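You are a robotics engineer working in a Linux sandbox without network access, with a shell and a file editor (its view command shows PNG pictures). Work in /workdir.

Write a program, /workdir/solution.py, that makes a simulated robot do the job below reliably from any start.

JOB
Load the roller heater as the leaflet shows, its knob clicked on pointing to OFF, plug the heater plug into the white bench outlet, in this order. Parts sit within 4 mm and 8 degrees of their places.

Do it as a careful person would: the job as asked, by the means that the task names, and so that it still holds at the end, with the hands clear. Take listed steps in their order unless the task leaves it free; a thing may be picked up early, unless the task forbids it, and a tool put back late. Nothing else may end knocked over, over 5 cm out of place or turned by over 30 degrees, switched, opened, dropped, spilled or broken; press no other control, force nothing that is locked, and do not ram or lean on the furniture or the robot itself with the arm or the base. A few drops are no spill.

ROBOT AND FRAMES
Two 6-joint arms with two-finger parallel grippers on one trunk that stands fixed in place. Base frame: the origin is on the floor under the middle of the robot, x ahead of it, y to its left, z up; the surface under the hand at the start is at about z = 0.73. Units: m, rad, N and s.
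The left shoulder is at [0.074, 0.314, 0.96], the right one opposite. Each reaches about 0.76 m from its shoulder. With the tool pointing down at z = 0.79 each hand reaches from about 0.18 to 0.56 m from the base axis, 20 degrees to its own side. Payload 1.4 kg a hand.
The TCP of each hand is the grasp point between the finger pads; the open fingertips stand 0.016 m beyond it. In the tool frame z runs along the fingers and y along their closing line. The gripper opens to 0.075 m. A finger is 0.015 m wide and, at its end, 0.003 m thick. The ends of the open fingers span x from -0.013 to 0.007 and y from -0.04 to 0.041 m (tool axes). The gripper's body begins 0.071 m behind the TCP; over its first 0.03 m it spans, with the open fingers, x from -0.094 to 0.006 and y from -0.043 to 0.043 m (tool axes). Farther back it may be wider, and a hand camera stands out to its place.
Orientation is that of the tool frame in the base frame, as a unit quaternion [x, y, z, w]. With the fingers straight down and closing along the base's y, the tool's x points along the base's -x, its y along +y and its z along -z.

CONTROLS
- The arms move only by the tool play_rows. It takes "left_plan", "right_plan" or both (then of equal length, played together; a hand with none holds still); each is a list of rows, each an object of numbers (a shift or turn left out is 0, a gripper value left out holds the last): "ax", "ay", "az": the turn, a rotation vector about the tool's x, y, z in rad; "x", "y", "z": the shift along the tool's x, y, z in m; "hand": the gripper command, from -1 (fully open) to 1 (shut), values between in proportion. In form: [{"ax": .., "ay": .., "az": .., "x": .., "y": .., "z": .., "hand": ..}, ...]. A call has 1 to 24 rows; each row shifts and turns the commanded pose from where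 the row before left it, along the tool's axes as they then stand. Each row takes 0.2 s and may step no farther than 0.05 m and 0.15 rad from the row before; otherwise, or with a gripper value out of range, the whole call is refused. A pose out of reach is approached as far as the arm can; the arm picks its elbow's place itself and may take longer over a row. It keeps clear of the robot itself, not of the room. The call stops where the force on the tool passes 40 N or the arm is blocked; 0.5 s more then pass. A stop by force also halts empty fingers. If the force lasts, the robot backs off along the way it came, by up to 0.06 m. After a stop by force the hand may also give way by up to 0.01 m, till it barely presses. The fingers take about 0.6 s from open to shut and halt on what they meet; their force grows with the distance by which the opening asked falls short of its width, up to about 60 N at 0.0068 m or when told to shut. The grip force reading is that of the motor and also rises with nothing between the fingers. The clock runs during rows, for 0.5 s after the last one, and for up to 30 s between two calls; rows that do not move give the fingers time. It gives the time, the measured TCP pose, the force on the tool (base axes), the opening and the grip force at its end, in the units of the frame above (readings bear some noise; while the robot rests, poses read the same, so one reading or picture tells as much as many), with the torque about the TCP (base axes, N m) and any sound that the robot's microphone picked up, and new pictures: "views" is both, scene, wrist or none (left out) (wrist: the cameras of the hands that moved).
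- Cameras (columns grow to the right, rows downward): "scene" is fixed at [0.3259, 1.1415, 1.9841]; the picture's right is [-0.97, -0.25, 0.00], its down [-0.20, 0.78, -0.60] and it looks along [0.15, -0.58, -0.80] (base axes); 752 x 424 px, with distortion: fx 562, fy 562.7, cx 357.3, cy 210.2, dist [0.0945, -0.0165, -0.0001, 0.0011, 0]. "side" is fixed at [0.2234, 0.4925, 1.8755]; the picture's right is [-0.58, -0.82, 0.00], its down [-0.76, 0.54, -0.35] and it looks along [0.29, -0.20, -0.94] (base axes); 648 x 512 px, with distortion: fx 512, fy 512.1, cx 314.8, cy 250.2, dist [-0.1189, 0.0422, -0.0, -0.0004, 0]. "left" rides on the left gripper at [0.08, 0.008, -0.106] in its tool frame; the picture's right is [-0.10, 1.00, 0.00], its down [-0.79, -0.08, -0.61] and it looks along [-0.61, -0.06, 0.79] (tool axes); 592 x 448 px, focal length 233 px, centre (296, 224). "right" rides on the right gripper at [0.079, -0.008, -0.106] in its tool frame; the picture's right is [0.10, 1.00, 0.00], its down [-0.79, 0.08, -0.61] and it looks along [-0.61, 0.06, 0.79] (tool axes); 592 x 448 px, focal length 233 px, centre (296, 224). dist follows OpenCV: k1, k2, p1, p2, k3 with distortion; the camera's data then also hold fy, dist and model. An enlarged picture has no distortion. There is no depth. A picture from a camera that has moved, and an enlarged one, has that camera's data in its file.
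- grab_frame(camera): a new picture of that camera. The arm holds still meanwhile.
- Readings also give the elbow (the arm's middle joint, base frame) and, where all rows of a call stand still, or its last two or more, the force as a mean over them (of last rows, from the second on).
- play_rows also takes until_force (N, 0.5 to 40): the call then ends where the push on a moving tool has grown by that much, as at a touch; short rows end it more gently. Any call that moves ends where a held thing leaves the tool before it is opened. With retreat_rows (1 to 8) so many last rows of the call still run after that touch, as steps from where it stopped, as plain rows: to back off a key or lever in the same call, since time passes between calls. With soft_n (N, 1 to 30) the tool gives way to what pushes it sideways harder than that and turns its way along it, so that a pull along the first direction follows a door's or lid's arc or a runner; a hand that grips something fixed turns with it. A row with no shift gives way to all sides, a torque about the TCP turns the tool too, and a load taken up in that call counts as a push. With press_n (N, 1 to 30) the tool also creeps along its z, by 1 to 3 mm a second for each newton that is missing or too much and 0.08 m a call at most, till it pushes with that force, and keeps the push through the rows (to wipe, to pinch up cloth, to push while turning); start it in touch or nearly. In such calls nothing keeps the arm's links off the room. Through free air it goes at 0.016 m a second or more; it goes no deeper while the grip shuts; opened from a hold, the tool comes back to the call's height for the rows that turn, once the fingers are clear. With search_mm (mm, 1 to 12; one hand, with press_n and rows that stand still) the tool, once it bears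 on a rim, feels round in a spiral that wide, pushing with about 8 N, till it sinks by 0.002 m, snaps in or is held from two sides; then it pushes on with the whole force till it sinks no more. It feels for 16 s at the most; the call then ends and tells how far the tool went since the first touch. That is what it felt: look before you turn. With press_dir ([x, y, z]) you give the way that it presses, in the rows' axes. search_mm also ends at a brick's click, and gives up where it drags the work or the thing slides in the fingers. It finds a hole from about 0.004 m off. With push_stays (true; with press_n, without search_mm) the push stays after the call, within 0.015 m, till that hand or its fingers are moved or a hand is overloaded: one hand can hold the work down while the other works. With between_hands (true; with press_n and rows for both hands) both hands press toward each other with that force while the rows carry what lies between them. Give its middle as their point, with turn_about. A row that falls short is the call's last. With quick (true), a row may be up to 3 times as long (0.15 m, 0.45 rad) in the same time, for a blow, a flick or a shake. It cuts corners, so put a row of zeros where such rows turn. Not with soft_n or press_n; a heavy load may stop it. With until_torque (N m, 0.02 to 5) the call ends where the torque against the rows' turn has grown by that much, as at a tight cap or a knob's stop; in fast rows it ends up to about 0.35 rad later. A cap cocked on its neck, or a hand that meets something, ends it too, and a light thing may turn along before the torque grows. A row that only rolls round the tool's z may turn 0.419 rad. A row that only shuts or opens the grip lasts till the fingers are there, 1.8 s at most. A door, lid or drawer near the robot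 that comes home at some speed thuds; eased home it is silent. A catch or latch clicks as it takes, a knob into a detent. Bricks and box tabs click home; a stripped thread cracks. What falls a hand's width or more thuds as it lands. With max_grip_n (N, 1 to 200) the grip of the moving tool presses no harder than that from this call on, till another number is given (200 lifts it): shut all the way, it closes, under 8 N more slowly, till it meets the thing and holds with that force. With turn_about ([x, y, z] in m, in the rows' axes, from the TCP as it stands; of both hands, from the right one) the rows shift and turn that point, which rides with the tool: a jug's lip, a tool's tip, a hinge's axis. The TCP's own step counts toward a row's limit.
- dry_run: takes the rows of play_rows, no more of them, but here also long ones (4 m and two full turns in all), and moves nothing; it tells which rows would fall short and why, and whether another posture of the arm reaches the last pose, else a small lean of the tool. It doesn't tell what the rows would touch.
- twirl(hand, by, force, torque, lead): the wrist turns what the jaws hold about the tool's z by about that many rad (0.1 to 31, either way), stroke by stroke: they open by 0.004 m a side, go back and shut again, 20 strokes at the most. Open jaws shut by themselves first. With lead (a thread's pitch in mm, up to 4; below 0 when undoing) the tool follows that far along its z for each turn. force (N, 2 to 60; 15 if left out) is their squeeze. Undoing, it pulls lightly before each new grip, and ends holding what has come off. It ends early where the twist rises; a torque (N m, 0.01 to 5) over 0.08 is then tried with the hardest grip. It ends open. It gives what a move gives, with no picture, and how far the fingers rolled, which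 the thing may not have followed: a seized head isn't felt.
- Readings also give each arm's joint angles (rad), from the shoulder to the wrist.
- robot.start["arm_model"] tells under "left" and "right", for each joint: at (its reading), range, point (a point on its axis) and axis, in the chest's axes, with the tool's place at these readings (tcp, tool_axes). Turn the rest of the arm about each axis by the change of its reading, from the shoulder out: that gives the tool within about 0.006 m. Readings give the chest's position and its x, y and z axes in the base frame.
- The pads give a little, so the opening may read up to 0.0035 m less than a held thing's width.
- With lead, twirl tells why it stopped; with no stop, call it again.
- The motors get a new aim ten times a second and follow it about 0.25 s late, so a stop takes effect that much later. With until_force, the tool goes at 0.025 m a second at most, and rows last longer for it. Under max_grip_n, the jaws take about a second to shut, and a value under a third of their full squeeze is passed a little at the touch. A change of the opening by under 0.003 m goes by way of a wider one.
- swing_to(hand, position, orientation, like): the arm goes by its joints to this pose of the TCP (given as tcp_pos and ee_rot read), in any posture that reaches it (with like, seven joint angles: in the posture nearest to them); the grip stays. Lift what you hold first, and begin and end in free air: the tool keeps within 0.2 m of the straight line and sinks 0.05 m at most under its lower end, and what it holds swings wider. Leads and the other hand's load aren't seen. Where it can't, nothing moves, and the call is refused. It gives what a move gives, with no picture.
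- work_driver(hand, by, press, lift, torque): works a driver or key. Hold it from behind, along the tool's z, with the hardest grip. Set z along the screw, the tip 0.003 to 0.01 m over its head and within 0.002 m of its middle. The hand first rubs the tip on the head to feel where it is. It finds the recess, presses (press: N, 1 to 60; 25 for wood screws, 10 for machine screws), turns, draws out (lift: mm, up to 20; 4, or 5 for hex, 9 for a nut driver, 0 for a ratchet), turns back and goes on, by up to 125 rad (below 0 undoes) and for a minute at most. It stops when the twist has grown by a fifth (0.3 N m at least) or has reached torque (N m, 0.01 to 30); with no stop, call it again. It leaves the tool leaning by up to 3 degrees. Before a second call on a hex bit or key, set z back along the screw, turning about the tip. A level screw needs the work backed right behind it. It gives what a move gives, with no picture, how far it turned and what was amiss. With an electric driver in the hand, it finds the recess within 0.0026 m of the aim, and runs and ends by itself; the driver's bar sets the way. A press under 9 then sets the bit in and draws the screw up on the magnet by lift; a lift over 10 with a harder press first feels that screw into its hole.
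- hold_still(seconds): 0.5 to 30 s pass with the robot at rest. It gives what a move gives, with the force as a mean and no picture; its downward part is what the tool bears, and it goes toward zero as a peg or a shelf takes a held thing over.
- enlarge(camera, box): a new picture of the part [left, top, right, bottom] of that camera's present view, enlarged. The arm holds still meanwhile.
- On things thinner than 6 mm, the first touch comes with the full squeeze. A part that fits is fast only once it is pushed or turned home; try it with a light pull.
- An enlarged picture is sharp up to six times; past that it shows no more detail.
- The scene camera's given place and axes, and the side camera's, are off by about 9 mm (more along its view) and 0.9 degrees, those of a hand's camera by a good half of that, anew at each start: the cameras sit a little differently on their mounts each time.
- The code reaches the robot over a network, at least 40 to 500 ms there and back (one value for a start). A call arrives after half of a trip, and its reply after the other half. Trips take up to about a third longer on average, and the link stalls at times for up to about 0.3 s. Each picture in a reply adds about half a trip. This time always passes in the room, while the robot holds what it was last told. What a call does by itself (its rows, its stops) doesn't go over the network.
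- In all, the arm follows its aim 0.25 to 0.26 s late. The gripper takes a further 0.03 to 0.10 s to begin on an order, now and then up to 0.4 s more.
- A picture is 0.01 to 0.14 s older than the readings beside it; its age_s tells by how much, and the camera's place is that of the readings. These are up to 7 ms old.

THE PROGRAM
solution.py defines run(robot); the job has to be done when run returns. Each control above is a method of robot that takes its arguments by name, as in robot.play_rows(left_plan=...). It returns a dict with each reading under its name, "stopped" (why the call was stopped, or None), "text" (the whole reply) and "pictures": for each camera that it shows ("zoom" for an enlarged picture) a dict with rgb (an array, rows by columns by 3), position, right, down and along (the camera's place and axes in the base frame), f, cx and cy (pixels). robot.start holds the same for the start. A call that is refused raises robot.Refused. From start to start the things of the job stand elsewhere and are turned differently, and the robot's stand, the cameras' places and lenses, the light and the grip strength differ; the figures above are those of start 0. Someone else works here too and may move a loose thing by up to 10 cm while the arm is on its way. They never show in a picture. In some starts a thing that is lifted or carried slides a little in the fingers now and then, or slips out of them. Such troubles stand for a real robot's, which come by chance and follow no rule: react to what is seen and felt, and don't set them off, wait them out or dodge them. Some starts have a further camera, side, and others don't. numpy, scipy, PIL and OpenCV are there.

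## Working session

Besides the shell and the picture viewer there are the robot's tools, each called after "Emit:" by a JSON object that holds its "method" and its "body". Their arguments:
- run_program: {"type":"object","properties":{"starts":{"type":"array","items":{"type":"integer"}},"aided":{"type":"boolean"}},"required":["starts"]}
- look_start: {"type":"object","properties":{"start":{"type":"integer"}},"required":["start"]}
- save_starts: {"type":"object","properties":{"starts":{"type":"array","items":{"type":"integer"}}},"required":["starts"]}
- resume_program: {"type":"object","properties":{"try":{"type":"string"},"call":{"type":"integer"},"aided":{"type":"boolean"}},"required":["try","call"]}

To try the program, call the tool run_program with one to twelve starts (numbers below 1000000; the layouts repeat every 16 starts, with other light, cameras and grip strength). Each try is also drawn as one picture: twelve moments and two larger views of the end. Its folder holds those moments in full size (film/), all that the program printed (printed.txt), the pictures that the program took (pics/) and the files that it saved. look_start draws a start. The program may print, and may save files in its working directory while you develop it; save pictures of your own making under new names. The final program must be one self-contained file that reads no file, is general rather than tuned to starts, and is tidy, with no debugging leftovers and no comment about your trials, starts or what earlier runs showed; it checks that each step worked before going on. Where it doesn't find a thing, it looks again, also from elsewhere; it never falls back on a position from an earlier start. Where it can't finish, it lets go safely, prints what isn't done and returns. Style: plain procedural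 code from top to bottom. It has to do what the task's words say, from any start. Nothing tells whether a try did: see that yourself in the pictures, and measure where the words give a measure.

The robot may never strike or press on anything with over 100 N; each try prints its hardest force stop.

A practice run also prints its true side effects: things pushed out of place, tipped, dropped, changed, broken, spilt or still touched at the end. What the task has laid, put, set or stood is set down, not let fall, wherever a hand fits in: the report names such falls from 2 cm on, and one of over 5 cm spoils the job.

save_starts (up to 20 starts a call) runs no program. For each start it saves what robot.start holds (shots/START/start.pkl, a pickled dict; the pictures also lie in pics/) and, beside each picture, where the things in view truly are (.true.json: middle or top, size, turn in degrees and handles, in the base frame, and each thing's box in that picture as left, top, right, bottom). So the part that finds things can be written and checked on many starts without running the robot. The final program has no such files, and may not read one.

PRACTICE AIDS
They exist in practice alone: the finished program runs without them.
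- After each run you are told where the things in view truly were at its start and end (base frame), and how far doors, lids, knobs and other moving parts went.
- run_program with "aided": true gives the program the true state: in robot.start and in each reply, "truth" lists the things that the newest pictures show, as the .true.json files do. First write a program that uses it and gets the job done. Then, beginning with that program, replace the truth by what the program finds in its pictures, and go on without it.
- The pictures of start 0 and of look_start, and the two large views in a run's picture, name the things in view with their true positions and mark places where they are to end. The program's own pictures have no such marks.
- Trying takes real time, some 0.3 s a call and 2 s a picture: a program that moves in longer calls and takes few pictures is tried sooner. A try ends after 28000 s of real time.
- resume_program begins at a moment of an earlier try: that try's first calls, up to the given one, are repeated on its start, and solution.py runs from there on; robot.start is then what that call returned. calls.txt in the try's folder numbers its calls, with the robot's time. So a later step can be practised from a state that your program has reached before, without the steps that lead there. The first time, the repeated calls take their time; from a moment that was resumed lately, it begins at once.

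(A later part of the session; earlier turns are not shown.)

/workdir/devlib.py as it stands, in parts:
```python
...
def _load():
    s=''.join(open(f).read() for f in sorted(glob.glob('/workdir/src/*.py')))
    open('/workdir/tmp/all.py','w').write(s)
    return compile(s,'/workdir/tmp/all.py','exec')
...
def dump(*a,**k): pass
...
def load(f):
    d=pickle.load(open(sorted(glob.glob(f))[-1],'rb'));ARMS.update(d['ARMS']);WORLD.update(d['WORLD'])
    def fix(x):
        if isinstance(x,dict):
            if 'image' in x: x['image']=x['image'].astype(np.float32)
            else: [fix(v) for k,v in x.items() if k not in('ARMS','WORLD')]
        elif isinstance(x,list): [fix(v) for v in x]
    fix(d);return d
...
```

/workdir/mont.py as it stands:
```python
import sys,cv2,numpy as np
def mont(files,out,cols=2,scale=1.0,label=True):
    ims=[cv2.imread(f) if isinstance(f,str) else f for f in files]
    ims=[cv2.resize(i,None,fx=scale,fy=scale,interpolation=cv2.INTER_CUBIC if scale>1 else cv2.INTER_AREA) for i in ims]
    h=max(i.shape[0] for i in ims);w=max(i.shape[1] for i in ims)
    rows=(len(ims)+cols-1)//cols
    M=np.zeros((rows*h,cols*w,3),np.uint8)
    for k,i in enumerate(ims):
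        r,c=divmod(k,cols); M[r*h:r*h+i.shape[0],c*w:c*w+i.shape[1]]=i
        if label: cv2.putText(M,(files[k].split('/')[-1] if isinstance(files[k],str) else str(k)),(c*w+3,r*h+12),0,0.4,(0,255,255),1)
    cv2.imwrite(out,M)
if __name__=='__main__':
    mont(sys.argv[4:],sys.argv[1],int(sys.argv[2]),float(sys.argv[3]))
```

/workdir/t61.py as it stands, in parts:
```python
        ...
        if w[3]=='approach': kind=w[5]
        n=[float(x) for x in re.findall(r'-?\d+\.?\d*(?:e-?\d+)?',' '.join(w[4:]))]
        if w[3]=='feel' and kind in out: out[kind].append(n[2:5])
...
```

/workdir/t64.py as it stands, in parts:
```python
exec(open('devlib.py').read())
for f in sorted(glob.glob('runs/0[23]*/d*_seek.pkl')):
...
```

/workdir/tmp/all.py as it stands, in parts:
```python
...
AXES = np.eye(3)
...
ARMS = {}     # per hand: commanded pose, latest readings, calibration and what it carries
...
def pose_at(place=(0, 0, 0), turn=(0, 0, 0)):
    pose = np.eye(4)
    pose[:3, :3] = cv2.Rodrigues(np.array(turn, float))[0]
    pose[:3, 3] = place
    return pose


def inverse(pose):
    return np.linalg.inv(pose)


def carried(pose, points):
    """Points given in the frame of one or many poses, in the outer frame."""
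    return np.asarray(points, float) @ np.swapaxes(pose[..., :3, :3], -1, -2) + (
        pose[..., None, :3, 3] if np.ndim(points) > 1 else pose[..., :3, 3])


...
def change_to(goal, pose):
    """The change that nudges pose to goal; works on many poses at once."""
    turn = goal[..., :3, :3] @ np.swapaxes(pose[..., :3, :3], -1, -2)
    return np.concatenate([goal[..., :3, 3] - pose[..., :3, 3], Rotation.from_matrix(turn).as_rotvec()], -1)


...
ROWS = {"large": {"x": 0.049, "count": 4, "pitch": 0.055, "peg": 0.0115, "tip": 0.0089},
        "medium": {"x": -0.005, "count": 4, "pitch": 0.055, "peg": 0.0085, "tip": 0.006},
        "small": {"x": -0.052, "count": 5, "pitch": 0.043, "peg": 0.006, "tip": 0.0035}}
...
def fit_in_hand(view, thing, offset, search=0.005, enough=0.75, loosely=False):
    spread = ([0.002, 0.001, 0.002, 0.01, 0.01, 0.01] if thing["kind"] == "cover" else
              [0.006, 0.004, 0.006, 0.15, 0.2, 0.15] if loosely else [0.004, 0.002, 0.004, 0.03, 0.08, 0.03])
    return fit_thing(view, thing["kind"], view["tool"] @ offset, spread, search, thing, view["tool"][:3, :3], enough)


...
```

Emit:
{"method": "run_program", "body": {"starts": [322,327]}}

```text
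start 322: the program ran to its end; ended at 1302 s after 652 calls; force stops 0; side effects: none; picture: runs/037_start322/film.png
truly, at the start (base frame, m): large heated roller middle [0.442, -0.094, 0.761], turned -117.0 degrees; large heated roller middle [0.344, 0.052, 0.761], turned -35.0 degrees; large heated roller middle [0.403, 0.113, 0.761], turned 99.0 degrees; large heated roller middle [0.461, -0.193, 0.761], turned -52.0 degrees; medium heated roller middle [0.359, -0.028, 0.761], turned 80.0 degrees; medium heated roller middle [0.507, -0.013, 0.761], turned 134.0 degrees; medium heated roller middle [0.632, -0.248, 0.761], turned 97.0 degrees; medium heated roller middle [0.395, 0.379, 0.761], turned -28.0 degrees; small heated roller middle [0.413, -0.28, 0.761], turned -171.0 degrees; small heated roller middle [0.34, -0.106, 0.761], turned 141.0 degrees; small heated roller middle [0.354, -0.178, 0.761], turned 53.0 degrees; small heated roller middle [0.431, 0.199, 0.761], turned 62.0 degrees; small heated roller middle [0.305, -0.133, 0.761], turned -156.0 degrees; roller pin pot middle [0.483, 0.654, 0.752], turned -117.0 degrees; clear roller cover middle [0.632, 0.551, 0.779], turned -104.0 degrees; heat knob middle [0.471, 0.447, 0.739], turned 125.0 degrees
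truly, at the end (base frame, m): large heated roller middle [0.639, 0.211, 0.803], turned -88.0 degrees; large heated roller middle [0.658, 0.319, 0.803], turned 118.0 degrees; large heated roller middle [0.628, 0.157, 0.803], turned 119.0 degrees; large heated roller middle [0.648, 0.265, 0.803], turned -23.0 degrees; medium heated roller middle [0.596, 0.275, 0.803], turned 121.0 degrees; medium heated roller middle [0.586, 0.221, 0.803], turned 153.0 degrees; medium heated roller middle [0.605, 0.329, 0.803], turned 145.0 degrees; medium heated roller middle [0.575, 0.167, 0.803], turned -47.0 degrees; small heated roller middle [0.56, 0.34, 0.803], turned -120.0 degrees; small heated roller middle [0.544, 0.256, 0.803], turned -170.0 degrees; small heated roller middle [0.552, 0.299, 0.803], turned 89.0 degrees; small heated roller middle [0.528, 0.172, 0.803], turned 69.0 degrees; small heated roller middle [0.537, 0.214, 0.803], turned -56.0 degrees; roller pin pot middle [0.612, 0.091, 0.774], turned -147.0 degrees; clear roller cover middle [0.596, 0.247, 0.815], turned -100.0 degrees; heat knob middle [0.524, 0.107, 0.775], turned -101.0 degrees
The heater is loaded and plugged in.

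start 327: the program ran to its end; ended at 1336 s after 764 calls; force stops 0; side effects: none; picture: runs/037_start327/film.png
truly, at the start (base frame, m): large heated roller middle [0.378, 0.239, 0.761], turned 96.0 degrees; large heated roller middle [0.397, 0.166, 0.761], turned 124.0 degrees; large heated roller middle [0.518, 0.016, 0.761], turned 27.0 degrees; large heated roller middle [0.502, -0.215, 0.761], turned 153.0 degrees; medium heated roller middle [0.378, 0.073, 0.761], turned -1.0 degrees; medium heated roller middle [0.432, 0.043, 0.761], turned -63.0 degrees; medium heated roller middle [0.419, -0.099, 0.761], turned 129.0 degrees; medium heated roller middle [0.441, 0.42, 0.761], turned -33.0 degrees; small heated roller middle [0.423, -0.186, 0.761], turned 52.0 degrees; small heated roller middle [0.484, -0.087, 0.761], turned 170.0 degrees; small heated roller middle [0.465, -0.008, 0.761], turned -65.0 degrees; small heated roller middle [0.424, -0.033, 0.761], turned 118.0 degrees; small heated roller middle [0.384, -0.262, 0.761], turned -89.0 degrees; roller pin pot middle [0.574, 0.446, 0.752], turned -94.0 degrees; clear roller cover middle [0.651, 0.64, 0.779], turned -83.0 degrees; heat knob middle [0.484, 0.378, 0.739], turned -112.0 degrees
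truly, at the end (base frame, m): large heated roller middle [0.628, 0.157, 0.803], turned 96.0 degrees; large heated roller middle [0.638, 0.212, 0.803], turned 122.0 degrees; large heated roller middle [0.648, 0.265, 0.803], turned 13.0 degrees; large heated roller middle [0.659, 0.319, 0.803], turned 161.0 degrees; medium heated roller middle [0.586, 0.221, 0.803], turned 27.0 degrees; medium heated roller middle [0.595, 0.275, 0.803], turned -35.0 degrees; medium heated roller middle [0.605, 0.329, 0.803], turned 168.0 degrees; medium heated roller middle [0.575, 0.167, 0.803], turned -65.0 degrees; small heated roller middle [0.552, 0.299, 0.803], turned 97.0 degrees; small heated roller middle [0.544, 0.256, 0.803], turned -171.0 degrees; small heated roller middle [0.529, 0.172, 0.803], turned -87.0 degrees; small heated roller middle [0.536, 0.214, 0.803], turned 136.0 degrees; small heated roller middle [0.56, 0.341, 0.803], turned -55.0 degrees; roller pin pot middle [0.613, 0.09, 0.774], turned -98.0 degrees; clear roller cover middle [0.594, 0.246, 0.815], turned -100.0 degrees; heat knob middle [0.524, 0.107, 0.775], turned -101.0 degrees
The heater is loaded and plugged in.
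```

```bash
cd /workdir; python summ.py 037 | grep -v -E "pushed|lost|thud" | cut -c1-170
```

```text
== runs/037_start322 ['1302.2', '#652', 'c132'] {'hover': (27, 0.72), 'load': (23, 0.47), 'heater': (33, 0.59), 'sits': (16, 0.74), 'over': (2, 0.71), 'outlet': (1, 0.82)
   194.9 #94 large: text: DROP large 0.0616 [0.4 0.11 0.84]
   201.0 #97 large: search ['large', 'medium', 'small'] left [0.4 0.11] 0
   256.9 #127 large: text: stopped in row 8 (left hand): the held thing left the tool; the commanded pose is now the measured one
   256.9 #127 large: search ['large', 'medium'] left [0.36 0.05] 0
   340.7 #174 large: relay -7.9434 right (array([0.42, 0.06, 0.73]), array([-0., 0., 1.]))
   340.7 #174 large: approach right large [356.6 7.45 748.7 ] -7.9434 27.9883
   431.4 #214 large: lower 0.0335 [-0.15 0.42 40.23 4.92 0.32 0.07] [-0.8 0.2 0.2]
   454.8 #227 medium: text: DROP medium 0.0516 [0.39 0.38 0.83]
   460.9 #230 medium: search ['medium', 'knob'] left [0.39 0.38] 0
   489.0 #246 medium: load 0.4667 [ -8.22 -1.01 2.95 29.42 -282.19 -14.52] 27.9
   526.4 #264 medium: load 0.5909 [-0.28 -0.03 -2.68 8.38 -8.3 -5.55] 27.7
   691.5 #342 medium: load 0.5814 [ -3.13 0.03 -1.47 5.53 -19.87 -3.57] 28.7
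   722.6 #359 small: text: DROP small 0.0447 [0.43 0.2 0.82]
   728.7 #362 small: search ['small'] left [0.43 0.2 ] 0
   790.3 #394 small: load 0.6098 [-5.64 -0.48 -0.22 -1.89 19.74 1.32] 22.0
   801.7 #400 small: lower -0.001 [ 3.18 -1.03 5.53 -8.56 -16.89 -2.5 ] [-0.9 -0.3 2.9]
   881.1 #442 small: lower 0.0335 [ 8.91 0.73 49.14 -1.2 -42.68 -2.71] [-1.8 0.6 5.4]
   885.4 #446 small: load 0.5682 [ 0.05 -0.02 -0.09 -5.94 -4.7 4.03] 22.1
   959.6 #485 knob: text: DROP knob 0.0578 [0.47 0.45 0.8 ]
   965.5 #488 knob: search ['knob'] left [0.47 0.45] 0
   1018.7 #512 knob: text: heard: snap
   1044.4 #526 pot: text: DROP pot 0.0385 [0.48 0.65 0.79]
   1050.4 #529 pot: search ['pot'] left [0.48 0.65] 0
   1117.8 #565 cover: text: DROP cover 0.065 [0.62 0.55 0.88]
   1123.7 #568 cover: search ['cover'] left [0.63 0.55] 0
   1194.9 #607 plug: text: DROP plug 0.019 [ 0.57 -0.17 0.76]
   1211.8 #614 plug: load 0.8395 [10.01 0.11 6.54 14.45 2.33 7.19] 25.1
   1292.8 #649 plug: plugged 0.6977 0.1481
== runs/037_start327 ['1336.0', '#764', 'c148'] {'hover': (26, 0.81), 'load': (32, 0.56), 'heater': (42, 0.68), 'sits': (16, 0.72), 'over': (2, 0.68), 'outlet': (1, 0.83)
   141.8 #85 : search ['small'] left (0.38, 0.08) 25
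   293.5 #155 large: text: DROP large 0.0465 [0.37 0.23 0.82]
   298.9 #158 large: search ['large'] left [0.38 0.23] 0
   455.9 #249 medium: text: DROP medium 0.0463 [0.44 0.41 0.82]
   461.4 #252 medium: search ['medium', 'pot', 'knob'] left [0.44 0.41] 0
   465.3 #255 medium: search ['pot'] left [0.44 0.41] 40
   532.7 #294 medium: lower -0.001 [ 0.87 0.2 5.55 -3.58 -9.3 -1.15] [-2.9 -0.3 1.6]
   707.0 #401 small: text: DROP small 0.0662 [ 0.45 -0.01 0.84]
   712.6 #404 small: search ['small'] left [ 0.46 -0.02] 0
   738.6 #418 small: load 0.5581 [-1.7 -0.25 -2.13 -0.36 14.43 0.25] 21.8
   849.1 #483 small: lower -0.001 [-0.27 0.03 22.31 3.23 -6.79 6.39] [-4.2 1. 6.5]
   861.7 #492 small: astray left [ -3.85 1.12 24.72 -8.31 -20.19 8.38] [-6. 0.7 8.5]
   861.7 #492 small: lower -0.001 [-0.98 -0.46 22.49 -2.7 -8.15 -0.4 ] [-6. 0.7 8.5]
   876.7 #503 small: astray left [-1.18 1.69 25.89 -2.63 -7. 3.7 ] [-8.7 -0.3 9.4]
   876.7 #503 small: lower -0.001 [ -0.64 0.89 23.65 4.65 -11.12 5.91] [-8.7 -0.3 9.4]
   883.3 #510 small: load 0.5854 [ -8.49 -0.86 3.46 24.18 -267.82 -9.97] 22.1
   896.6 #515 small: lower 0.0335 [-2.34 0.25 53.6 2.4 -8.42 0.75] [ 0.6 -0.6 10.3]
   916.3 #527 small: hover 0.9839 [-6.49 -0.89 0.27]
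   969.7 #557 small: load 0.8235 [ -0.25 -0.14 -4.4 -1.24 -12.42 1.48] 22.0
   977.5 #562 small: lower 0.0335 [ 9.17 1.01 45.67 5.98 -48.95 -0.72] [1.1 0.5 1.1]
   1018.6 #592 knob: text: DROP knob 0.041 [0.48 0.37 0.78]
   1023.9 #595 knob: search ['pot', 'knob'] left [0.48 0.37] 0
   1058.0 #615 knob: text: heard: snap
   1078.8 #627 pot: text: DROP pot 0.0223 [0.58 0.43 0.78]
   1088.5 #633 pot: load 0.9825 [ 9.69 0.05 9.11 -3.13 -24.66 3.1 ] 38.7
   1101.6 #641 pot: hover 0.8684 [ 6.07 0.7 -0.02]
   1124.3 #656 pot: relay -4.0078 left (array([0.4 , 0.29, 0.73]), array([-0., 0., 1.]))
   1124.3 #656 cover: approach left cover [659.28 626.29 730. ] -3.3604 55.9145
   1144.6 #666 cover: text: DROP cover 0.0168 [0.65 0.63 0.83]
   1156.6 #672 cover: load 0.8649 [ 7.81 0.23 3.32 -1.06 3.42 2.71] 69.8
   1219.1 #709 plug: text: DROP plug 0.034 [ 0.6 -0.21 0.77]
   1224.5 #712 plug: search ['plug'] right [ 0.6 -0.2] 0
   1327.1 #761 plug: plugged 0.7209 0.1456
```

```bash
cd /workdir; awk '$1>236 && $1<258' runs/037_start322/log.txt | grep -v "text:.*changed" | sed 's/  */ /g' | cut -c1-150; echo; awk '$1>825 && $1<985' runs/037_start327/log.txt | grep -v -E "text:.*changed|settle|renew|heater" | sed 's/  */ /g' | cut -c1-130; ls runs/037_start327/film
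```

```text
 238.7 #119 c36 heater 0.8019 [-0.26 0.01 1.12 3.08 1.25 -0.52]
 238.7 #119 c36 sits 0.8065 [-0.61 0.26 -0.06 -2.3 3.09 0.18]
 238.7 #119 c36 load_part large -1.53
 238.7 #119 c37 approach left large [343.12 52.57 730. ] -1.53 37.9046
 245.7 #122 c39 hover 1.0 [ 0.05 0.16 -0.02]
 250.9 #124 c39 settle left 0 [ 0.13 -0.13 -1.54 0.73 2.33 1.04]
 252.7 #125 c39 settle left 1 [-0.32 -0.15 -0.45 -0.67 2.1 -1.32]
 254.4 #126 c39 grip 36.2 37.4 [ 0.17 -0.41 0.44 -3.72 -3.28 -0.48]
 254.4 #126 c39 tool_for -1.3336
 256.9 #127 c39 text: stopped in row 8 (left hand): the held thing left the tool; the commanded pose is now the measured one
 256.9 #127 c39 lost left large 0.0 [0.36 0.05 0.9 ]
 256.9 #127 c39 resync left stopped in row 8 (left hand): the held thing left the tool; the commanded pose is now the measured one [-2.5 2. -0.1]
 256.9 #127 c39 search ['large', 'medium'] left [0.36 0.05] 0

 827.1 #471 c108 hover 1.0 [-2.09 0.57 1.78]
 834.1 #475 c108 grip 22.1 23.6 [-1.49 0.14 -1.62 -1.67 -3.61 -1.96]
 834.1 #475 c108 tool_for -1.4897
 842.3 #479 c109 load 0.6279 [ -0.81 0.08 -0.53 6.37 -78.66 -4.28] 22.1
 847.1 #482 c109 lower 0.0335 [ 0.2 -0.44 35.6 1.5 2. 3.75] [-1. -0.3 -0.5]
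 849.1 #483 c109 lower -0.001 [-0.27 0.03 22.31 3.23 -6.79 6.39] [-4.2 1. 6.5]
 850.7 #484 c109 tool_for -1.5473
 853.4 #487 c109 load 0.6429 [ -0.3 0.06 0.04 -1.17 -26.98 0.7 ] 22.1
 859.7 #491 c109 lower 0.0335 [-0.25 -0.13 34.06 -0.37 1.8 -0.52] [ 0.6 -0.4 1. ]
 861.7 #492 c109 astray left [ -3.85 1.12 24.72 -8.31 -20.19 8.38] [-6. 0.7 8.5]
 861.7 #492 c109 lower -0.001 [-0.98 -0.46 22.49 -2.7 -8.15 -0.4 ] [-6. 0.7 8.5]
 863.3 #493 c109 tool_for -1.5395
 866.9 #497 c109 load 0.6047 [ -0.81 -0.12 0.41 -0.29 -30.39 0.13] 22.1
 874.7 #502 c109 lower 0.0335 [-0.44 0.45 34.76 3.36 -2.47 2.17] [0.2 0. 0.4]
 876.7 #503 c109 astray left [-1.18 1.69 25.89 -2.63 -7. 3.7 ] [-8.7 -0.3 9.4]
 876.7 #503 c109 lower -0.001 [ -0.64 0.89 23.65 4.65 -11.12 5.91] [-8.7 -0.3 9.4]
 878.3 #504 c109 tool_for -1.5428
 881.8 #508 c110 seek in hand 0.5
 883.3 #510 c114 load 0.5854 [ -8.49 -0.86 3.46 24.18 -267.82 -9.97] 22.1
 896.6 #515 c114 lower 0.0335 [-2.34 0.25 53.6 2.4 -8.42 0.75] [ 0.6 -0.6 10.3]
 897.8 #516 c114 tool_for -0.0326
 897.8 #516 c114 tool_for -0.0326
 902.0 #519 c114 load 0.6667 [ 0.38 0.28 0.24 -9.39 27.93 2.85] 22.1
 902.0 #519 c114 tool_for -0.0325
 907.1 #522 c114 set down [ 1.07 -1.22 5.78 1.17 -3.01 -4.58] [-0.5 0. 6.4]
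 910.0 #524 c116 load_part small -1.383
 910.0 #524 c117 approach left small [423.62 289.36 730. ] -1.383 34.0
 916.3 #527 c119 hover 0.9839 [-6.49 -0.89 0.27]
 922.8 #530 c119 grip 22.2 23.6 [ 1.57 1.02 1.28 0.14 -9.43 2.97]
 922.8 #530 c119 tool_for -1.2583
 927.4 #533 c119 load 0.6222 [-0.92 0.26 -0.59 -3.65 -8.59 2.36] 22.2
 935.2 #538 c120 lower 0.0335 [-0.47 0.94 33.9 -2.04 -1.03 0.59] [ 3. -0.4 -1.4]
 937.2 #539 c120 lower -0.001 [ 0.23 1.14 1.18 -2.43 -5.04 2.49] [-0.6 0.3 2.5]
 941.0 #543 c120 sits 0.9194 [-0.36 0.31 0.67 5.07 10.56 0.09]
 941.0 #543 c120 load_part small -1.6626
 941.0 #543 c121 approach left small [ 373.7 -271.23 730. ] -1.6626 49.9426
 950.2 #547 c121 hover 0.8065 [ 2.15 -4.04 0.68]
 960.3 #553 c121 grip 22.1 23.6 [-0.15 -1.07 -0.46 -3.39 -1.3 -0.71]
 960.3 #553 c121 tool_for -1.0624
 969.7 #557 c122 load 0.8235 [ -0.25 -0.14 -4.4 -1.24 -12.42 1.48] 22.0
 977.5 #562 c122 lower 0.0335 [ 9.17 1.01 45.67 5.98 -48.95 -0.72] [1.1 0.5 1.1]
 978.7 #563 c122 tool_for -1.2055
 981.6 #566 c122 load 0.7941 [-0.09 -0.3 1.66 4.54 -7.37 -5.2 ] 22.0
00_0s.png
01_38s.png
02_90s.png
03_133s.png
04_228s.png
05_315s.png
06_480s.png
07_660s.png
08_814s.png
09_950s.png
10_1171s.png
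11_1336s.png
```

```bash
cd /workdir; cat > t65.py <<'E'
exec(open('devlib.py').read())
import re
VERB=False
rows=[]
for r in sorted(glob.glob('runs/03[057]_*')):
    L=[l.split() for l in open(r+'/log.txt')]
    for i,w in enumerate(L):
        if len(w)>4 and w[3]=='load':
            d=load(f'{r}/d{int(w[1][1:]):04d}_load.pkl');v=d['view'];th=ARMS[v['hand']]['load']
            if th is None or th['kind'] not in ROWS: continue
            low=[]
            for w2 in L[i+1:]:
                if len(w2)>4 and w2[3] in('load','approach'): break
                if len(w2)>4 and w2[3]=='lower':
                    n=[float(x) for x in re.findall(r'-?\d+\.?\d*(?:e-?\d+)?',' '.join(w2[4:]))];low.append(round(n[3]-1e3*n[0],1))
            if not low: continue
            s0=float(w[4]);o0=inverse(v['tool'])@d['pose'];best=(0,None)
            pinch=pose_at((0,0,0.004))
            for sw in(-.3,-.15,0,.15,.3):
                p,s=fit_in_hand(v,th,pinch@pose_at(turn=sw*AXES[1])@inverse(pinch)@th['offset'],enough=0)
                p,s=fit_in_hand(v,th,inverse(v['tool'])@p,0.003,0,True)
                if s>best[0]: best=(s,inverse(v['tool'])@p)
            c=change_to(best[1],o0);ft=(carried(best[1],(0,0,0))-carried(o0,(0,0,0)))*1e3
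            rows.append((r[5:],w[1],th['kind'],s0,best[0],c[4],c[3],c[5],ft,low))
pickle.dump(rows,open('tmp/inhand.pkl','wb'))
for k in ROWS:
    R=[x for x in rows if x[2]==k];print(k,len(R),'share',np.percentile([x[3] for x in R],(10,50,90)),'best',np.percentile([x[4] for x in R],(10,50,90)),'swing',np.percentile([x[5] for x in R],(10,50,90)))
for x in rows:
    if x[4]>x[3]+0.2 or max(x[9])>7: print(x[0],x[1],x[2],'%.2f %.2f sw %.2f'%x[3:6],x[8].round(1),x[9])
E
time python t65.py
```

```text
large 58 share [0.648 0.823 0.946] best [0.681 0.826 0.973] swing [-0.016 -0.001  0.015]
medium 60 share [0.586 0.667 0.791] best [0.6   0.667 0.797] swing [-0.086  0.003  0.069]
small 72 share [0.628 0.713 0.848] best [0.659 0.744 0.866] swing [-0.148  0.001  0.065]
030_start245 #150 large 0.86 0.89 sw -0.00 [-0.1 -0.   0.1] [1.9, 7.6]
035_start304 #132 large 0.95 0.95 sw 0.00 [0. 0. 0.] [4.4, 8.0]
035_start308 #176 large 0.82 0.82 sw 0.00 [ 0. -0.  0.] [8.0, 3.5]
035_start313 #251 medium 0.58 0.55 sw -0.18 [-1.7 -0.   1. ] [6.1, 10.9]
035_start313 #261 medium 0.60 0.59 sw -0.01 [ 5.   0.5 -2.1] [4.9, 8.5]
035_start318 #166 large 0.92 0.94 sw 0.00 [ 0.1  0.  -0.2] [6.5, 12.2]
035_start318 #175 large 0.94 0.94 sw 0.00 [ 0.  -0.  -0.1] [0.9, 8.7]
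035_start319 #173 large 0.95 0.95 sw 0.00 [ 0. -0. -0.] [5.5, 12.2]
037_start322 #437 small 0.66 0.59 sw 0.06 [ 0.7 -0.1 -0.7] [15.6]
037_start327 #330 medium 0.79 0.70 sw 0.04 [ 0.8 -0.4 -0.8] [1.3, 14.1]
037_start327 #340 medium 0.69 0.65 sw 0.46 [ 8.8 -0.1 -9.2] [-1.5, 12.4]
037_start327 #349 medium 0.67 0.71 sw 0.16 [ 3.   1.2 -4.5] [0.1, 9.3]
037_start327 #358 medium 0.69 0.69 sw 0.00 [ 0. -0. -0.] [-0.2, 12.3]
037_start327 #479 small 0.63 0.68 sw 0.23 [ 3.7 -0.5 -4.9] [2.1, 23.3]
037_start327 #487 small 0.64 0.70 sw -0.04 [-4.6 -0.6  4.3] [0.6, 23.5]
037_start327 #497 small 0.60 0.70 sw -0.02 [-4.3 -0.5  4.2] [1.3, 24.6]
037_start327 #510 small 0.59 0.74 sw 0.40 [ 9.2  0.6 -4.1] [20.1]
037_start327 #557 small 0.82 0.88 sw 0.05 [ 0.5  0.4 -0.2] [12.2]
037_start327 #566 small 0.79 0.81 sw -0.05 [-3.9 -0.   3.4] [12.0]
real	0m56.603s
user	0m55.588s
sys	0m0.434s
```

```bash
cd /workdir && ls && wc -l src/* && cat build.py
```

```text
H.pkl
build.py
cal.pkl
cal2.pkl
dev.py
devlib.py
ex
harness.py
hm.py
kin.py
lg.sh
m.png
mklay.py
mont.py
old
pics
runs
shots
show.py
solution.py
src
start0
sub.py
summ.py
t1.py
t10.py
t11.py
t12.py
t13.py
t14.py
t15.py
t16.py
t17.py
t18.py
t19.py
t2.py
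t20.py
t21.py
t22.py
t23.py
t24.py
t25.py
t26.py
t27.py
t28.py
t29.py
t3.py
t30.py
t31.py
t32.py
t33.py
t34.py
t35.py
t36.py
t37.py
t38.py
t39.py
t4.py
t40.py
t41.py
t42.py
t43.py
t44.py
t45.py
t46.py
t47.py
t48.py
t49.py
t5.py
t50.py
t51.py
t52.py
t53.py
t54.py
t55.py
t56.py
t57.py
t58.py
t59.py
t6.py
t60.py
t61.py
t62.py
t63.py
t64.py
t65.py
t7.py
t8.py
t9.py
t9b.py
t9c.py
tmp
truth.pkl
vis.py
    96 src/10_base.py
   127 src/20_arm.py
   130 src/25_shapes.py
   315 src/30_vision.py
   263 src/35_move.py
   129 src/40_calib.py
   198 src/42_find.py
   115 src/44_things.py
   126 src/45_survey.py
   142 src/55_plan.py
   272 src/60_handle.py
   116 src/70_jobs.py
   144 src/80_plug.py
    29 src/90_run.py
  2202 total
"""build.py EXPERIMENT.py [STATE.pkl]  -> solution.py for practice;  build.py final -> the clean program"""
import sys,glob,re,pickle,base64,zlib
src=''.join(open(f).read() for f in sorted(glob.glob('/workdir/src/*.py')))
if sys.argv[1]=='final':
    out=''.join(l for l in src.splitlines(True) if '#DBG' not in l).rstrip()+'\n'
else:
    out=src.replace('def run(robot):','def run_job(robot):')+open('/workdir/harness.py').read()
    if len(sys.argv)>2:
        d=pickle.load(open(sys.argv[2],'rb'));d={k:d[k] for k in('ARMS','WORLD','n')}
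        out+='import base64,zlib\n_S=_pk.loads(zlib.decompress(base64.b64decode(%r)))\n'%base64.b64encode(zlib.compress(pickle.dumps(d)))
        out+='def restore():\n    ARMS.update(_S["ARMS"]);WORLD.update(_S["WORLD"]);_LOG["n"]=_S["n"]\n'
    out+=open(sys.argv[1]).read()+'''
def run(robot):
    import traceback
    try: experiment(_Spy(robot))
    except Exception: note(traceback.format_exc()); print(traceback.format_exc()[-600:])
    note("end")
'''
compile(out,'solution.py','exec');open('/workdir/solution.py','w').write(out)
```

```bash
cd /workdir && cat src/10_base* src/20_arm* src/25_shapes*
```

```text
"""Load the roller heater as its leaflet shows and plug it into the bench outlet.

The arms' readings are several millimetres and degrees off, so both arms are first calibrated by looking at
the heater with their hand cameras. Everything else is found in hand-camera pictures too: first roughly, by
colour in a picture laid flat on a level plane, then exactly, by fitting the edges of a simple model.
Poses are 4 x 4 matrices in the base frame; lengths are in metres and angles in radians.
"""
import cv2
import numpy as np
from scipy.spatial.transform import Rotation

AXES = np.eye(3)
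UP = AXES[2]
DEGREE = np.pi / 180
BENCH_Z = 0.73

ARMS = {}     # per hand: commanded pose, latest readings, calibration and what it carries
WORLD = {}    # what has been found: the heater, the outlet and the loose things


# ---------------------------------------------------------------- geometry

def unit(v):
    v = np.asarray(v, float)
    return v / np.maximum(np.linalg.norm(v, axis=-1, keepdims=True), 1e-12)


def wrapped(angle):
    return (angle + np.pi) % (2 * np.pi) - np.pi


def pose_at(place=(0, 0, 0), turn=(0, 0, 0)):
    pose = np.eye(4)
    pose[:3, :3] = cv2.Rodrigues(np.array(turn, float))[0]
    pose[:3, 3] = place
    return pose


def inverse(pose):
    return np.linalg.inv(pose)


def carried(pose, points):
    """Points given in the frame of one or many poses, in the outer frame."""
    return np.asarray(points, float) @ np.swapaxes(pose[..., :3, :3], -1, -2) + (
        pose[..., None, :3, 3] if np.ndim(points) > 1 else pose[..., :3, 3])


def shifted(pose, shift):
    result = np.array(pose)
    result[..., :3, 3] += shift
    return result


def nudged(pose, change):
    """The pose shifted by change[:3] and turned about its own origin by change[3:], in base axes."""
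    result = pose_at(pose[:3, 3] + change[:3], change[3:])
    result[:3, :3] = result[:3, :3] @ pose[:3, :3]
    return result


def change_to(goal, pose):
    """The change that nudges pose to goal; works on many poses at once."""
    turn = goal[..., :3, :3] @ np.swapaxes(pose[..., :3, :3], -1, -2)
    return np.concatenate([goal[..., :3, 3] - pose[..., :3, 3], Rotation.from_matrix(turn).as_rotvec()], -1)


def yaw_of(pose):
    return np.arctan2(pose[1, 0], pose[0, 0])


def upright(pose):
    return pose[2, 2] > 0.9


def tool_pose(place, heading, pitch, roll=0.0):
    """Fingers down, leaning by pitch toward heading; the hand camera then stands on the far side from it."""
    angles = np.stack(np.broadcast_arrays(heading, np.pi - np.asarray(pitch), roll), -1)
    pose = np.zeros(angles.shape[:-1] + (4, 4))
    pose[..., :3, :3] = Rotation.from_euler("ZYZ", angles).as_matrix()
    pose[..., :3, 3] = place
    pose[..., 3, 3] = 1
    return pose


def combinations(*choices):
    return [grid.ravel() for grid in np.meshgrid(*choices, indexing="ij")]


def straight(start, goal, step=0.03, turn_step=0.1):
    """Poses along the straight way to goal, without the start."""
    change = change_to(goal, start)
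    count = int(np.ceil(max(np.linalg.norm(change[:3]) / step, np.linalg.norm(change[3:]) / turn_step, 1e-3)))
    return np.array([nudged(start, change * (k + 1) / count) for k in range(count)])


# ---------------------------------------------------------------- the arms' kinematics

SHOULDER = {"left": np.array([0.06, 0.3, 0.96]), "right": np.array([0.06, -0.3, 0.96])}
SHOULDER_OUT, UPPER_ARM, FOREARM, FOREARM_BEND, WRIST_LINK = 0.02, 0.264, 0.25224, 0.2402, 0.074
STRAIGHT_ELBOW = np.pi - FOREARM_BEND
TOOL_LENGTH, TOOL_SIDE = 0.1663, 0.044
JOINT_LOW = np.array([-1.45, -1.40, 0.25, -1.45, -1.45, -1.96])
JOINT_HIGH = np.array([1.45, 1.95, 2.75, 1.45, 1.45, 1.96])
STIFFNESS = np.array([78, 78, 78, 9.5, 9.5, 9.5])
WRIST_BEND = 0.2    # how far a wrist joint may be commanded past where it is held
LINK_WEIGHTS = np.array([11.8, 9.8, 4.4, 3.9, 6.9])
COVER_WEIGHT = 1.4    # newtons; the other things are too light to bend the arm


def chain(hand, joints):
    """The tool's pose and the torque of gravity about each joint, for one or many sets of joint angles."""
    swing, lift, elbow, nod, side, roll = (joints[..., k, None] for k in range(6))
    out = np.cos(swing) * [1, 0, 0] + np.sin(swing) * [0, 1, 0]
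    across = np.cos(swing) * [0, 1, 0] - np.sin(swing) * [1, 0, 0]
    fore = elbow - lift - np.pi / 2
    wrist = np.cos(fore - nod) * out + np.sin(fore - nod) * UP
    normal = np.sin(fore - nod) * out - np.cos(fore - nod) * UP
    z = np.cos(side) * wrist + np.sin(side) * across
    sideways = np.cos(side) * across - np.sin(side) * wrist
    x = np.cos(roll) * normal + np.sin(roll) * sideways
    y = np.cos(roll) * sideways - np.sin(roll) * normal
    at_lift = SHOULDER[hand] + SHOULDER_OUT * out
    at_elbow = at_lift + UPPER_ARM * (np.sin(lift) * out + np.cos(lift) * UP)
    at_nod = at_elbow + FOREARM * (np.cos(fore + FOREARM_BEND) * out + np.sin(fore + FOREARM_BEND) * UP)
    at_side = at_nod + WRIST_LINK * wrist
    tcp = at_side + TOOL_LENGTH * z + TOOL_SIDE * x
    pose = np.zeros(joints.shape[:-1] + (4, 4))
    pose[..., :3, :] = np.stack([x, y, z, tcp], -1)
    pose[..., 3, 3] = 1
    centres = [(at_lift + at_elbow) / 2, (at_elbow + at_nod) / 2, (at_nod + at_side) / 2, at_side + 0.04 * z,
               at_side + 0.07 * z]
    hinges = [(at_lift, across), (at_elbow, -across), (at_nod, across), (at_side, -normal), (at_side, z)]
    torques = np.zeros(joints.shape)
    for k, (place, axis) in enumerate(hinges):
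        lever = sum(weight * (centre - place) for weight, centre in zip(LINK_WEIGHTS[k:], centres[k:]))
        torques[..., k + 1] = lever[..., 0] * axis[..., 1] - lever[..., 1] * axis[..., 0]
    return pose, torques


def joints_for(hand, pose):
    """Joint angles for one or many tool poses; beyond reach, those of the stretched arm."""
    x, z = pose[..., :3, 0], pose[..., :3, 2]
    wrist = pose[..., :3, 3] - TOOL_LENGTH * z - TOOL_SIDE * x - SHOULDER[hand]
    swing = np.arctan2(wrist[..., 1], wrist[..., 0])
    x_out, z_out = (v[..., 0] * np.cos(swing) + v[..., 1] * np.sin(swing) for v in (x, z))
    x_across, z_across = (v[..., 1] * np.cos(swing) - v[..., 0] * np.sin(swing) for v in (x, z))
    side = np.arcsin(np.clip(z_across, -1, 1))
    slope = np.arctan2(z[..., 2], z_out)
    roll = np.arctan2(x_across / np.maximum(np.cos(side), 1e-6), x_out * np.sin(slope) - x[..., 2] * np.cos(slope))
    out = np.hypot(wrist[..., 0], wrist[..., 1]) - SHOULDER_OUT - WRIST_LINK * np.cos(slope)
    height = wrist[..., 2] - WRIST_LINK * np.sin(slope)
    span = np.clip(np.hypot(out, height), 0.02, UPPER_ARM + FOREARM - 1e-9)
    lift = np.pi / 2 - np.arctan2(height, out) - np.arccos(
        (UPPER_ARM ** 2 + span ** 2 - FOREARM ** 2) / (2 * UPPER_ARM * span))
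    elbow = np.arccos((UPPER_ARM ** 2 + FOREARM ** 2 - span ** 2) / (2 * UPPER_ARM * FOREARM)) - FOREARM_BEND
    return np.stack([swing, lift, elbow, wrapped(elbow - lift - np.pi / 2 - slope), side, roll], -1)


def joint_errors(hand, joints, errors):
    """True less read joint angles: a fixed offset and a sag under the arm's own weight."""
    return errors[:6] + errors[6:12] * chain(hand, joints)[1]


def trunk_pose(errors):
    """How the trunk truly stands: a little lower than read, and leaning."""
    chest = pose_at(SHOULDER["left"][2] * UP)
    return nudged(chest, np.r_[0, 0, errors[18:21], 0]) @ inverse(chest)


def true_pose(hand, read, errors=None):
    errors = ARMS[hand]["errors"] if errors is None else errors
    joints = joints_for(hand, read)
    return trunk_pose(errors) @ chain(hand, joints + joint_errors(hand, joints, errors))[0]


def true_joints(hand, pose):
    return joints_for(hand, inverse(trunk_pose(ARMS[hand]["errors"])) @ pose)


def read_joints(hand, pose):
    """What the joints read when the tool truly has this pose."""
    joints = true_joints(hand, pose)
    return joints - joint_errors(hand, joints, ARMS[hand]["errors"])


def joint_room(hand, pose):
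    """How far the joint nearest to its limit is from it; below zero out of reach or too near the robot's body."""
    joints = read_joints(hand, pose)
    camera = carried(chain(hand, joints)[0], ARMS[hand]["mount"][:3, 3])
    room = np.minimum(np.minimum(joints - JOINT_LOW, JOINT_HIGH - joints).min(-1),
                      15 * (camera[..., 0] - np.where(camera[..., 2] < 0.88, 0.194, 0.162)))
    return np.where(true_joints(hand, pose)[..., 2] > STRAIGHT_ELBOW - 0.01, -1.0, room)


def bends_at(hand, joints, offset):
    """How far each soft joint gives way to one newton along each axis, at a place that rides with the tool."""
    places = (chain(hand, joints[..., None, :] + np.vstack([np.zeros(6), 1e-6 * np.eye(6)]))[0] @ offset)[..., :3, 3]
    return (places[..., 1:, :] - places[..., :1, :]) / 1e-6 / STIFFNESS[:, None]


def weight_in(hand):
    load = ARMS[hand]["load"]
    return COVER_WEIGHT if load is not None and load["kind"] == "cover" else 0.0


def command_for(hand, pose):
    """The command that brings the tool truly to one or many poses, with the load that it carries."""
    joints = read_joints(hand, pose)
    if weight_in(hand):
        joints = joints + weight_in(hand) * bends_at(hand, joints, ARMS[hand]["load"]["offset"])[..., 2]
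    return chain(hand, joints)[0]


def tool_of(hand):
    """The tool's true pose now."""
    return true_pose(hand, ARMS[hand]["read"])


def azimuth(hand, place):
    return np.arctan2(place[1] - SHOULDER[hand][1], place[0] - SHOULDER[hand][0])


# ---------------------------------------------------------------- shapes

# Sections of a finger: height along the tool's z, the x of its back edge, its thickness.
FINGER = [(0.016, -0.005, 0.003), (-0.003, -0.018, 0.005), (-0.058, -0.07, 0.026)]
FINGERTIP = (0.005, 0.0016, 0.016)

# The heater's frame: on the bench under the middle of the dark plate, x to the back row, y away from the knob.
PLATE_X, PLATE_Y, PLATE_Z = 0.0799, 0.1109, 0.04
BODY_X, BODY_Y, BODY_Z, BAND_Z = 0.092, (-0.188, 0.122), 0.0362, 0.0216
WELL, WELL_RADIUS = (0.045, -0.151), 0.0205
SHAFT, SHAFT_TOP = (-0.045, -0.151), 0.048
PEG_TOP = 0.0895
LEAFLET = (0.08, 0.23, 0, BENCH_Z + 0.3, (0.29, 0.2))    # the room that is kept free for its stand
ROWS = {"large": {"x": 0.049, "count": 4, "pitch": 0.055, "peg": 0.0115, "tip": 0.0089},
        "medium": {"x": -0.005, "count": 4, "pitch": 0.055, "peg": 0.0085, "tip": 0.006},
        "small": {"x": -0.052, "count": 5, "pitch": 0.043, "peg": 0.006, "tip": 0.0035}}
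PEGS = [(kind, row["x"], (k - (row["count"] - 1) / 2) * row["pitch"])
        for kind, row in ROWS.items() for k in range(row["count"])]
# Where the foot of each part comes to rest, and how far above that it first meets the heater.
SEAT_Z = {"large": 0.042, "medium": 0.042, "small": 0.042, "knob": BODY_Z, "pot": BAND_Z, "cover": BODY_Z}
ENTRY = {"large": 0.0475, "medium": 0.0475, "small": 0.0475, "knob": 0.01, "pot": 0.015, "cover": 0.068,
         "plug": 0.021}


def heater_edges(eye):
    plate = rectangle(-PLATE_X, PLATE_X, -PLATE_Y, PLATE_Y, PLATE_Z, 0.006, (24, 16), 1)
    plate[facing(plate, eye), 2] = BODY_Z
    body = rectangle(-BODY_X, BODY_X, *BODY_Y, BODY_Z, 0.015, (28, 16), -1)
    body[facing(body, eye), 2] = BAND_Z
    rows = [plate, body, ring([*WELL, BODY_Z], WELL_RADIUS, 16, 1)]
    for kind, x, y in PEGS:
        rows += [flanks(x, y, ROWS[kind]["peg"], PLATE_Z + 0.012, PEG_TOP - 0.008, eye, 4),
                 ring([x, y, PEG_TOP], ROWS[kind]["tip"], 10)]
    rows = np.vstack(rows)
    pegs = [(x, y, ROWS[kind]["peg"], PLATE_Z, PEG_TOP) for kind, x, y in PEGS]
    return rows[~behind_posts(rows[:, :3], eye, pegs)]


# Round things, each in a frame at the middle of its foot: radius and height.
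ROUND = {"large": (0.0187, 0.062), "medium": (0.0148, 0.062), "small": (0.0118, 0.062),
         "pot": (0.02, 0.044), "knob": (0.015, 0.018)}
POINTER, POINTER_WIDE, POINTER_Z = (0.0018, 0.0141), 0.00174, 0.01845


def round_edges(kind, eye):
    radius, height = ROUND[kind]
    top, foot = ring([0, 0, height - 0.0007], radius - 0.0001, 28), ring([0, 0, 0.0003], radius - 0.0001, 28)
    rows = [top[facing(top, eye) == (eye[2] < height)], foot[facing(foot, eye) == (eye[2] > 0)]]
    if kind in ROWS:
        rows.append(flanks(0, 0, radius - 0.0011, 0.008, height - 0.008, eye, 12))
    else:
        rows.append(flanks(0, 0, radius, 0.002, height - 0.002, eye, 8))
    if eye[2] > height + 0.01:
        if kind == "knob":
            rows.append(rectangle(*POINTER, -POINTER_WIDE, POINTER_WIDE, POINTER_Z, 0.0005, (2, 10), -1))
        else:
            rows.append(ring([0, 0, height], 0.0166, 32, -1) if kind == "pot" else ring([0, 0, height], 0.004, 10, -1))
    return np.vstack(rows)


# The cover's frame is at the middle of its foot, with y along the handle: half sizes of the box and the handle.
COVER, HANDLE = (0.0851, 0.1164, 0.039), (0.0077, 0.0348, 0.0097)
HANDLE_Z = 0.0884


def handle_edges(eye):
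    """The handle's outline, about its own middle."""
    return box_outline((0, 0, 0), HANDLE, 0.0037, eye, (4, 14, 6), -1)


def cover_edges(eye):
    """The whole cover's outline, about the middle of the handle."""
    box = box_outline((0, 0, COVER[2] - HANDLE_Z), COVER, 0.006, eye, (16, 20, 8), -1)
    return np.vstack([box[~behind_box(box, eye, (0, 0, 0), HANDLE)], handle_edges(eye)])


# The frames of the outlet and the plug meet when it is plugged in: z out of the outlet, x toward the round pin.
OUTLET_Z, OUTLET_PLATE, OUTLET_BASE, OUTLET_RING = 0.036, 0.04, 0.06, 0.025
ROUND_PIN, BLADES = (0.0079, 0.0), [(-0.004, -0.00635), (-0.004, 0.00635)]
PLUG = (0.0138, 0.0128, 0.01485)    # half sizes of the body
PIN_LENGTH, BLADE_LENGTH = 0.021, 0.0162


def outlet_edges(eye):
    return np.vstack([ring([0, 0, 0], OUTLET_RING, 32, 1), ring([*ROUND_PIN, 0], 0.0028, 12, 1),
                      box_outline((0, 0, -0.004), (OUTLET_PLATE, OUTLET_PLATE, 0.004), 0.002, eye, (10, 10, 1))] +
                     [rectangle(x - 0.0038, x + 0.0038, y - 0.0013, y + 0.0013, 0, 0.0002, (1, 5), 1)
                      for x, y in BLADES])


def plug_body_edges(eye):
    return box_outline((0, 0, PLUG[2]), PLUG, 0.0035, eye, (10, 10, 10), 1)


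def behind_plug(rows, eye):
    return behind_box(rows, eye, (0, 0, PLUG[2]), PLUG)


def filled_outlet_edges(eye):
    rows = np.vstack([outlet_edges(eye), ring([0, 0, 0], OUTLET_RING, 31, 1)])
    return rows[~behind_plug(rows, eye) & (np.hypot(rows[:, 0], rows[:, 1]) > PLUG[0])]


def plug_edges(eye):
    pins = np.vstack([flanks(*ROUND_PIN, 0.00235, 0.002 - PIN_LENGTH, -0.001, eye, 8)] +
                     [box_outline((*blade, -BLADE_LENGTH / 2), (0.0032, 0.0007, BLADE_LENGTH / 2), 0.0002, eye, (2, 0, 4))
                      for blade in BLADES])
    return np.vstack([plug_body_edges(eye), pins[~behind_plug(pins, eye)]])


LEAN = 9 * DEGREE    # a round thing that is let go leaning so far rights itself
COUNTS = {"large": 4, "medium": 4, "small": 5, "pot": 1, "knob": 1, "cover": 1, "outlet": 1, "plug": 1}


def resting_poses(kind):
    """The ways in which a thing can rest on the bench, with its middle over the origin; the usual way first."""
    on_its_side = pose_at(turn=(0, -np.pi / 2, 0))
    if kind == "plug":
        return [shifted(on_its_side @ pose_at((0, 0, -PLUG[2]), k * np.pi / 2 * UP), PLUG[k % 2] * UP) for k in range(4)]
    if kind == "cover":
        return [pose_at()]
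    radius, height = ROUND[kind]
    leaning = pose_at(radius * np.sin(LEAN) * UP, (0, LEAN, 0))
    return [pose_at(), leaning, shifted(on_its_side, (height / 2, 0, radius))]


def model_of(kind):
    return {"outlet": outlet_edges, "plug": plug_edges}.get(kind, lambda eye: round_edges(kind, eye))
```

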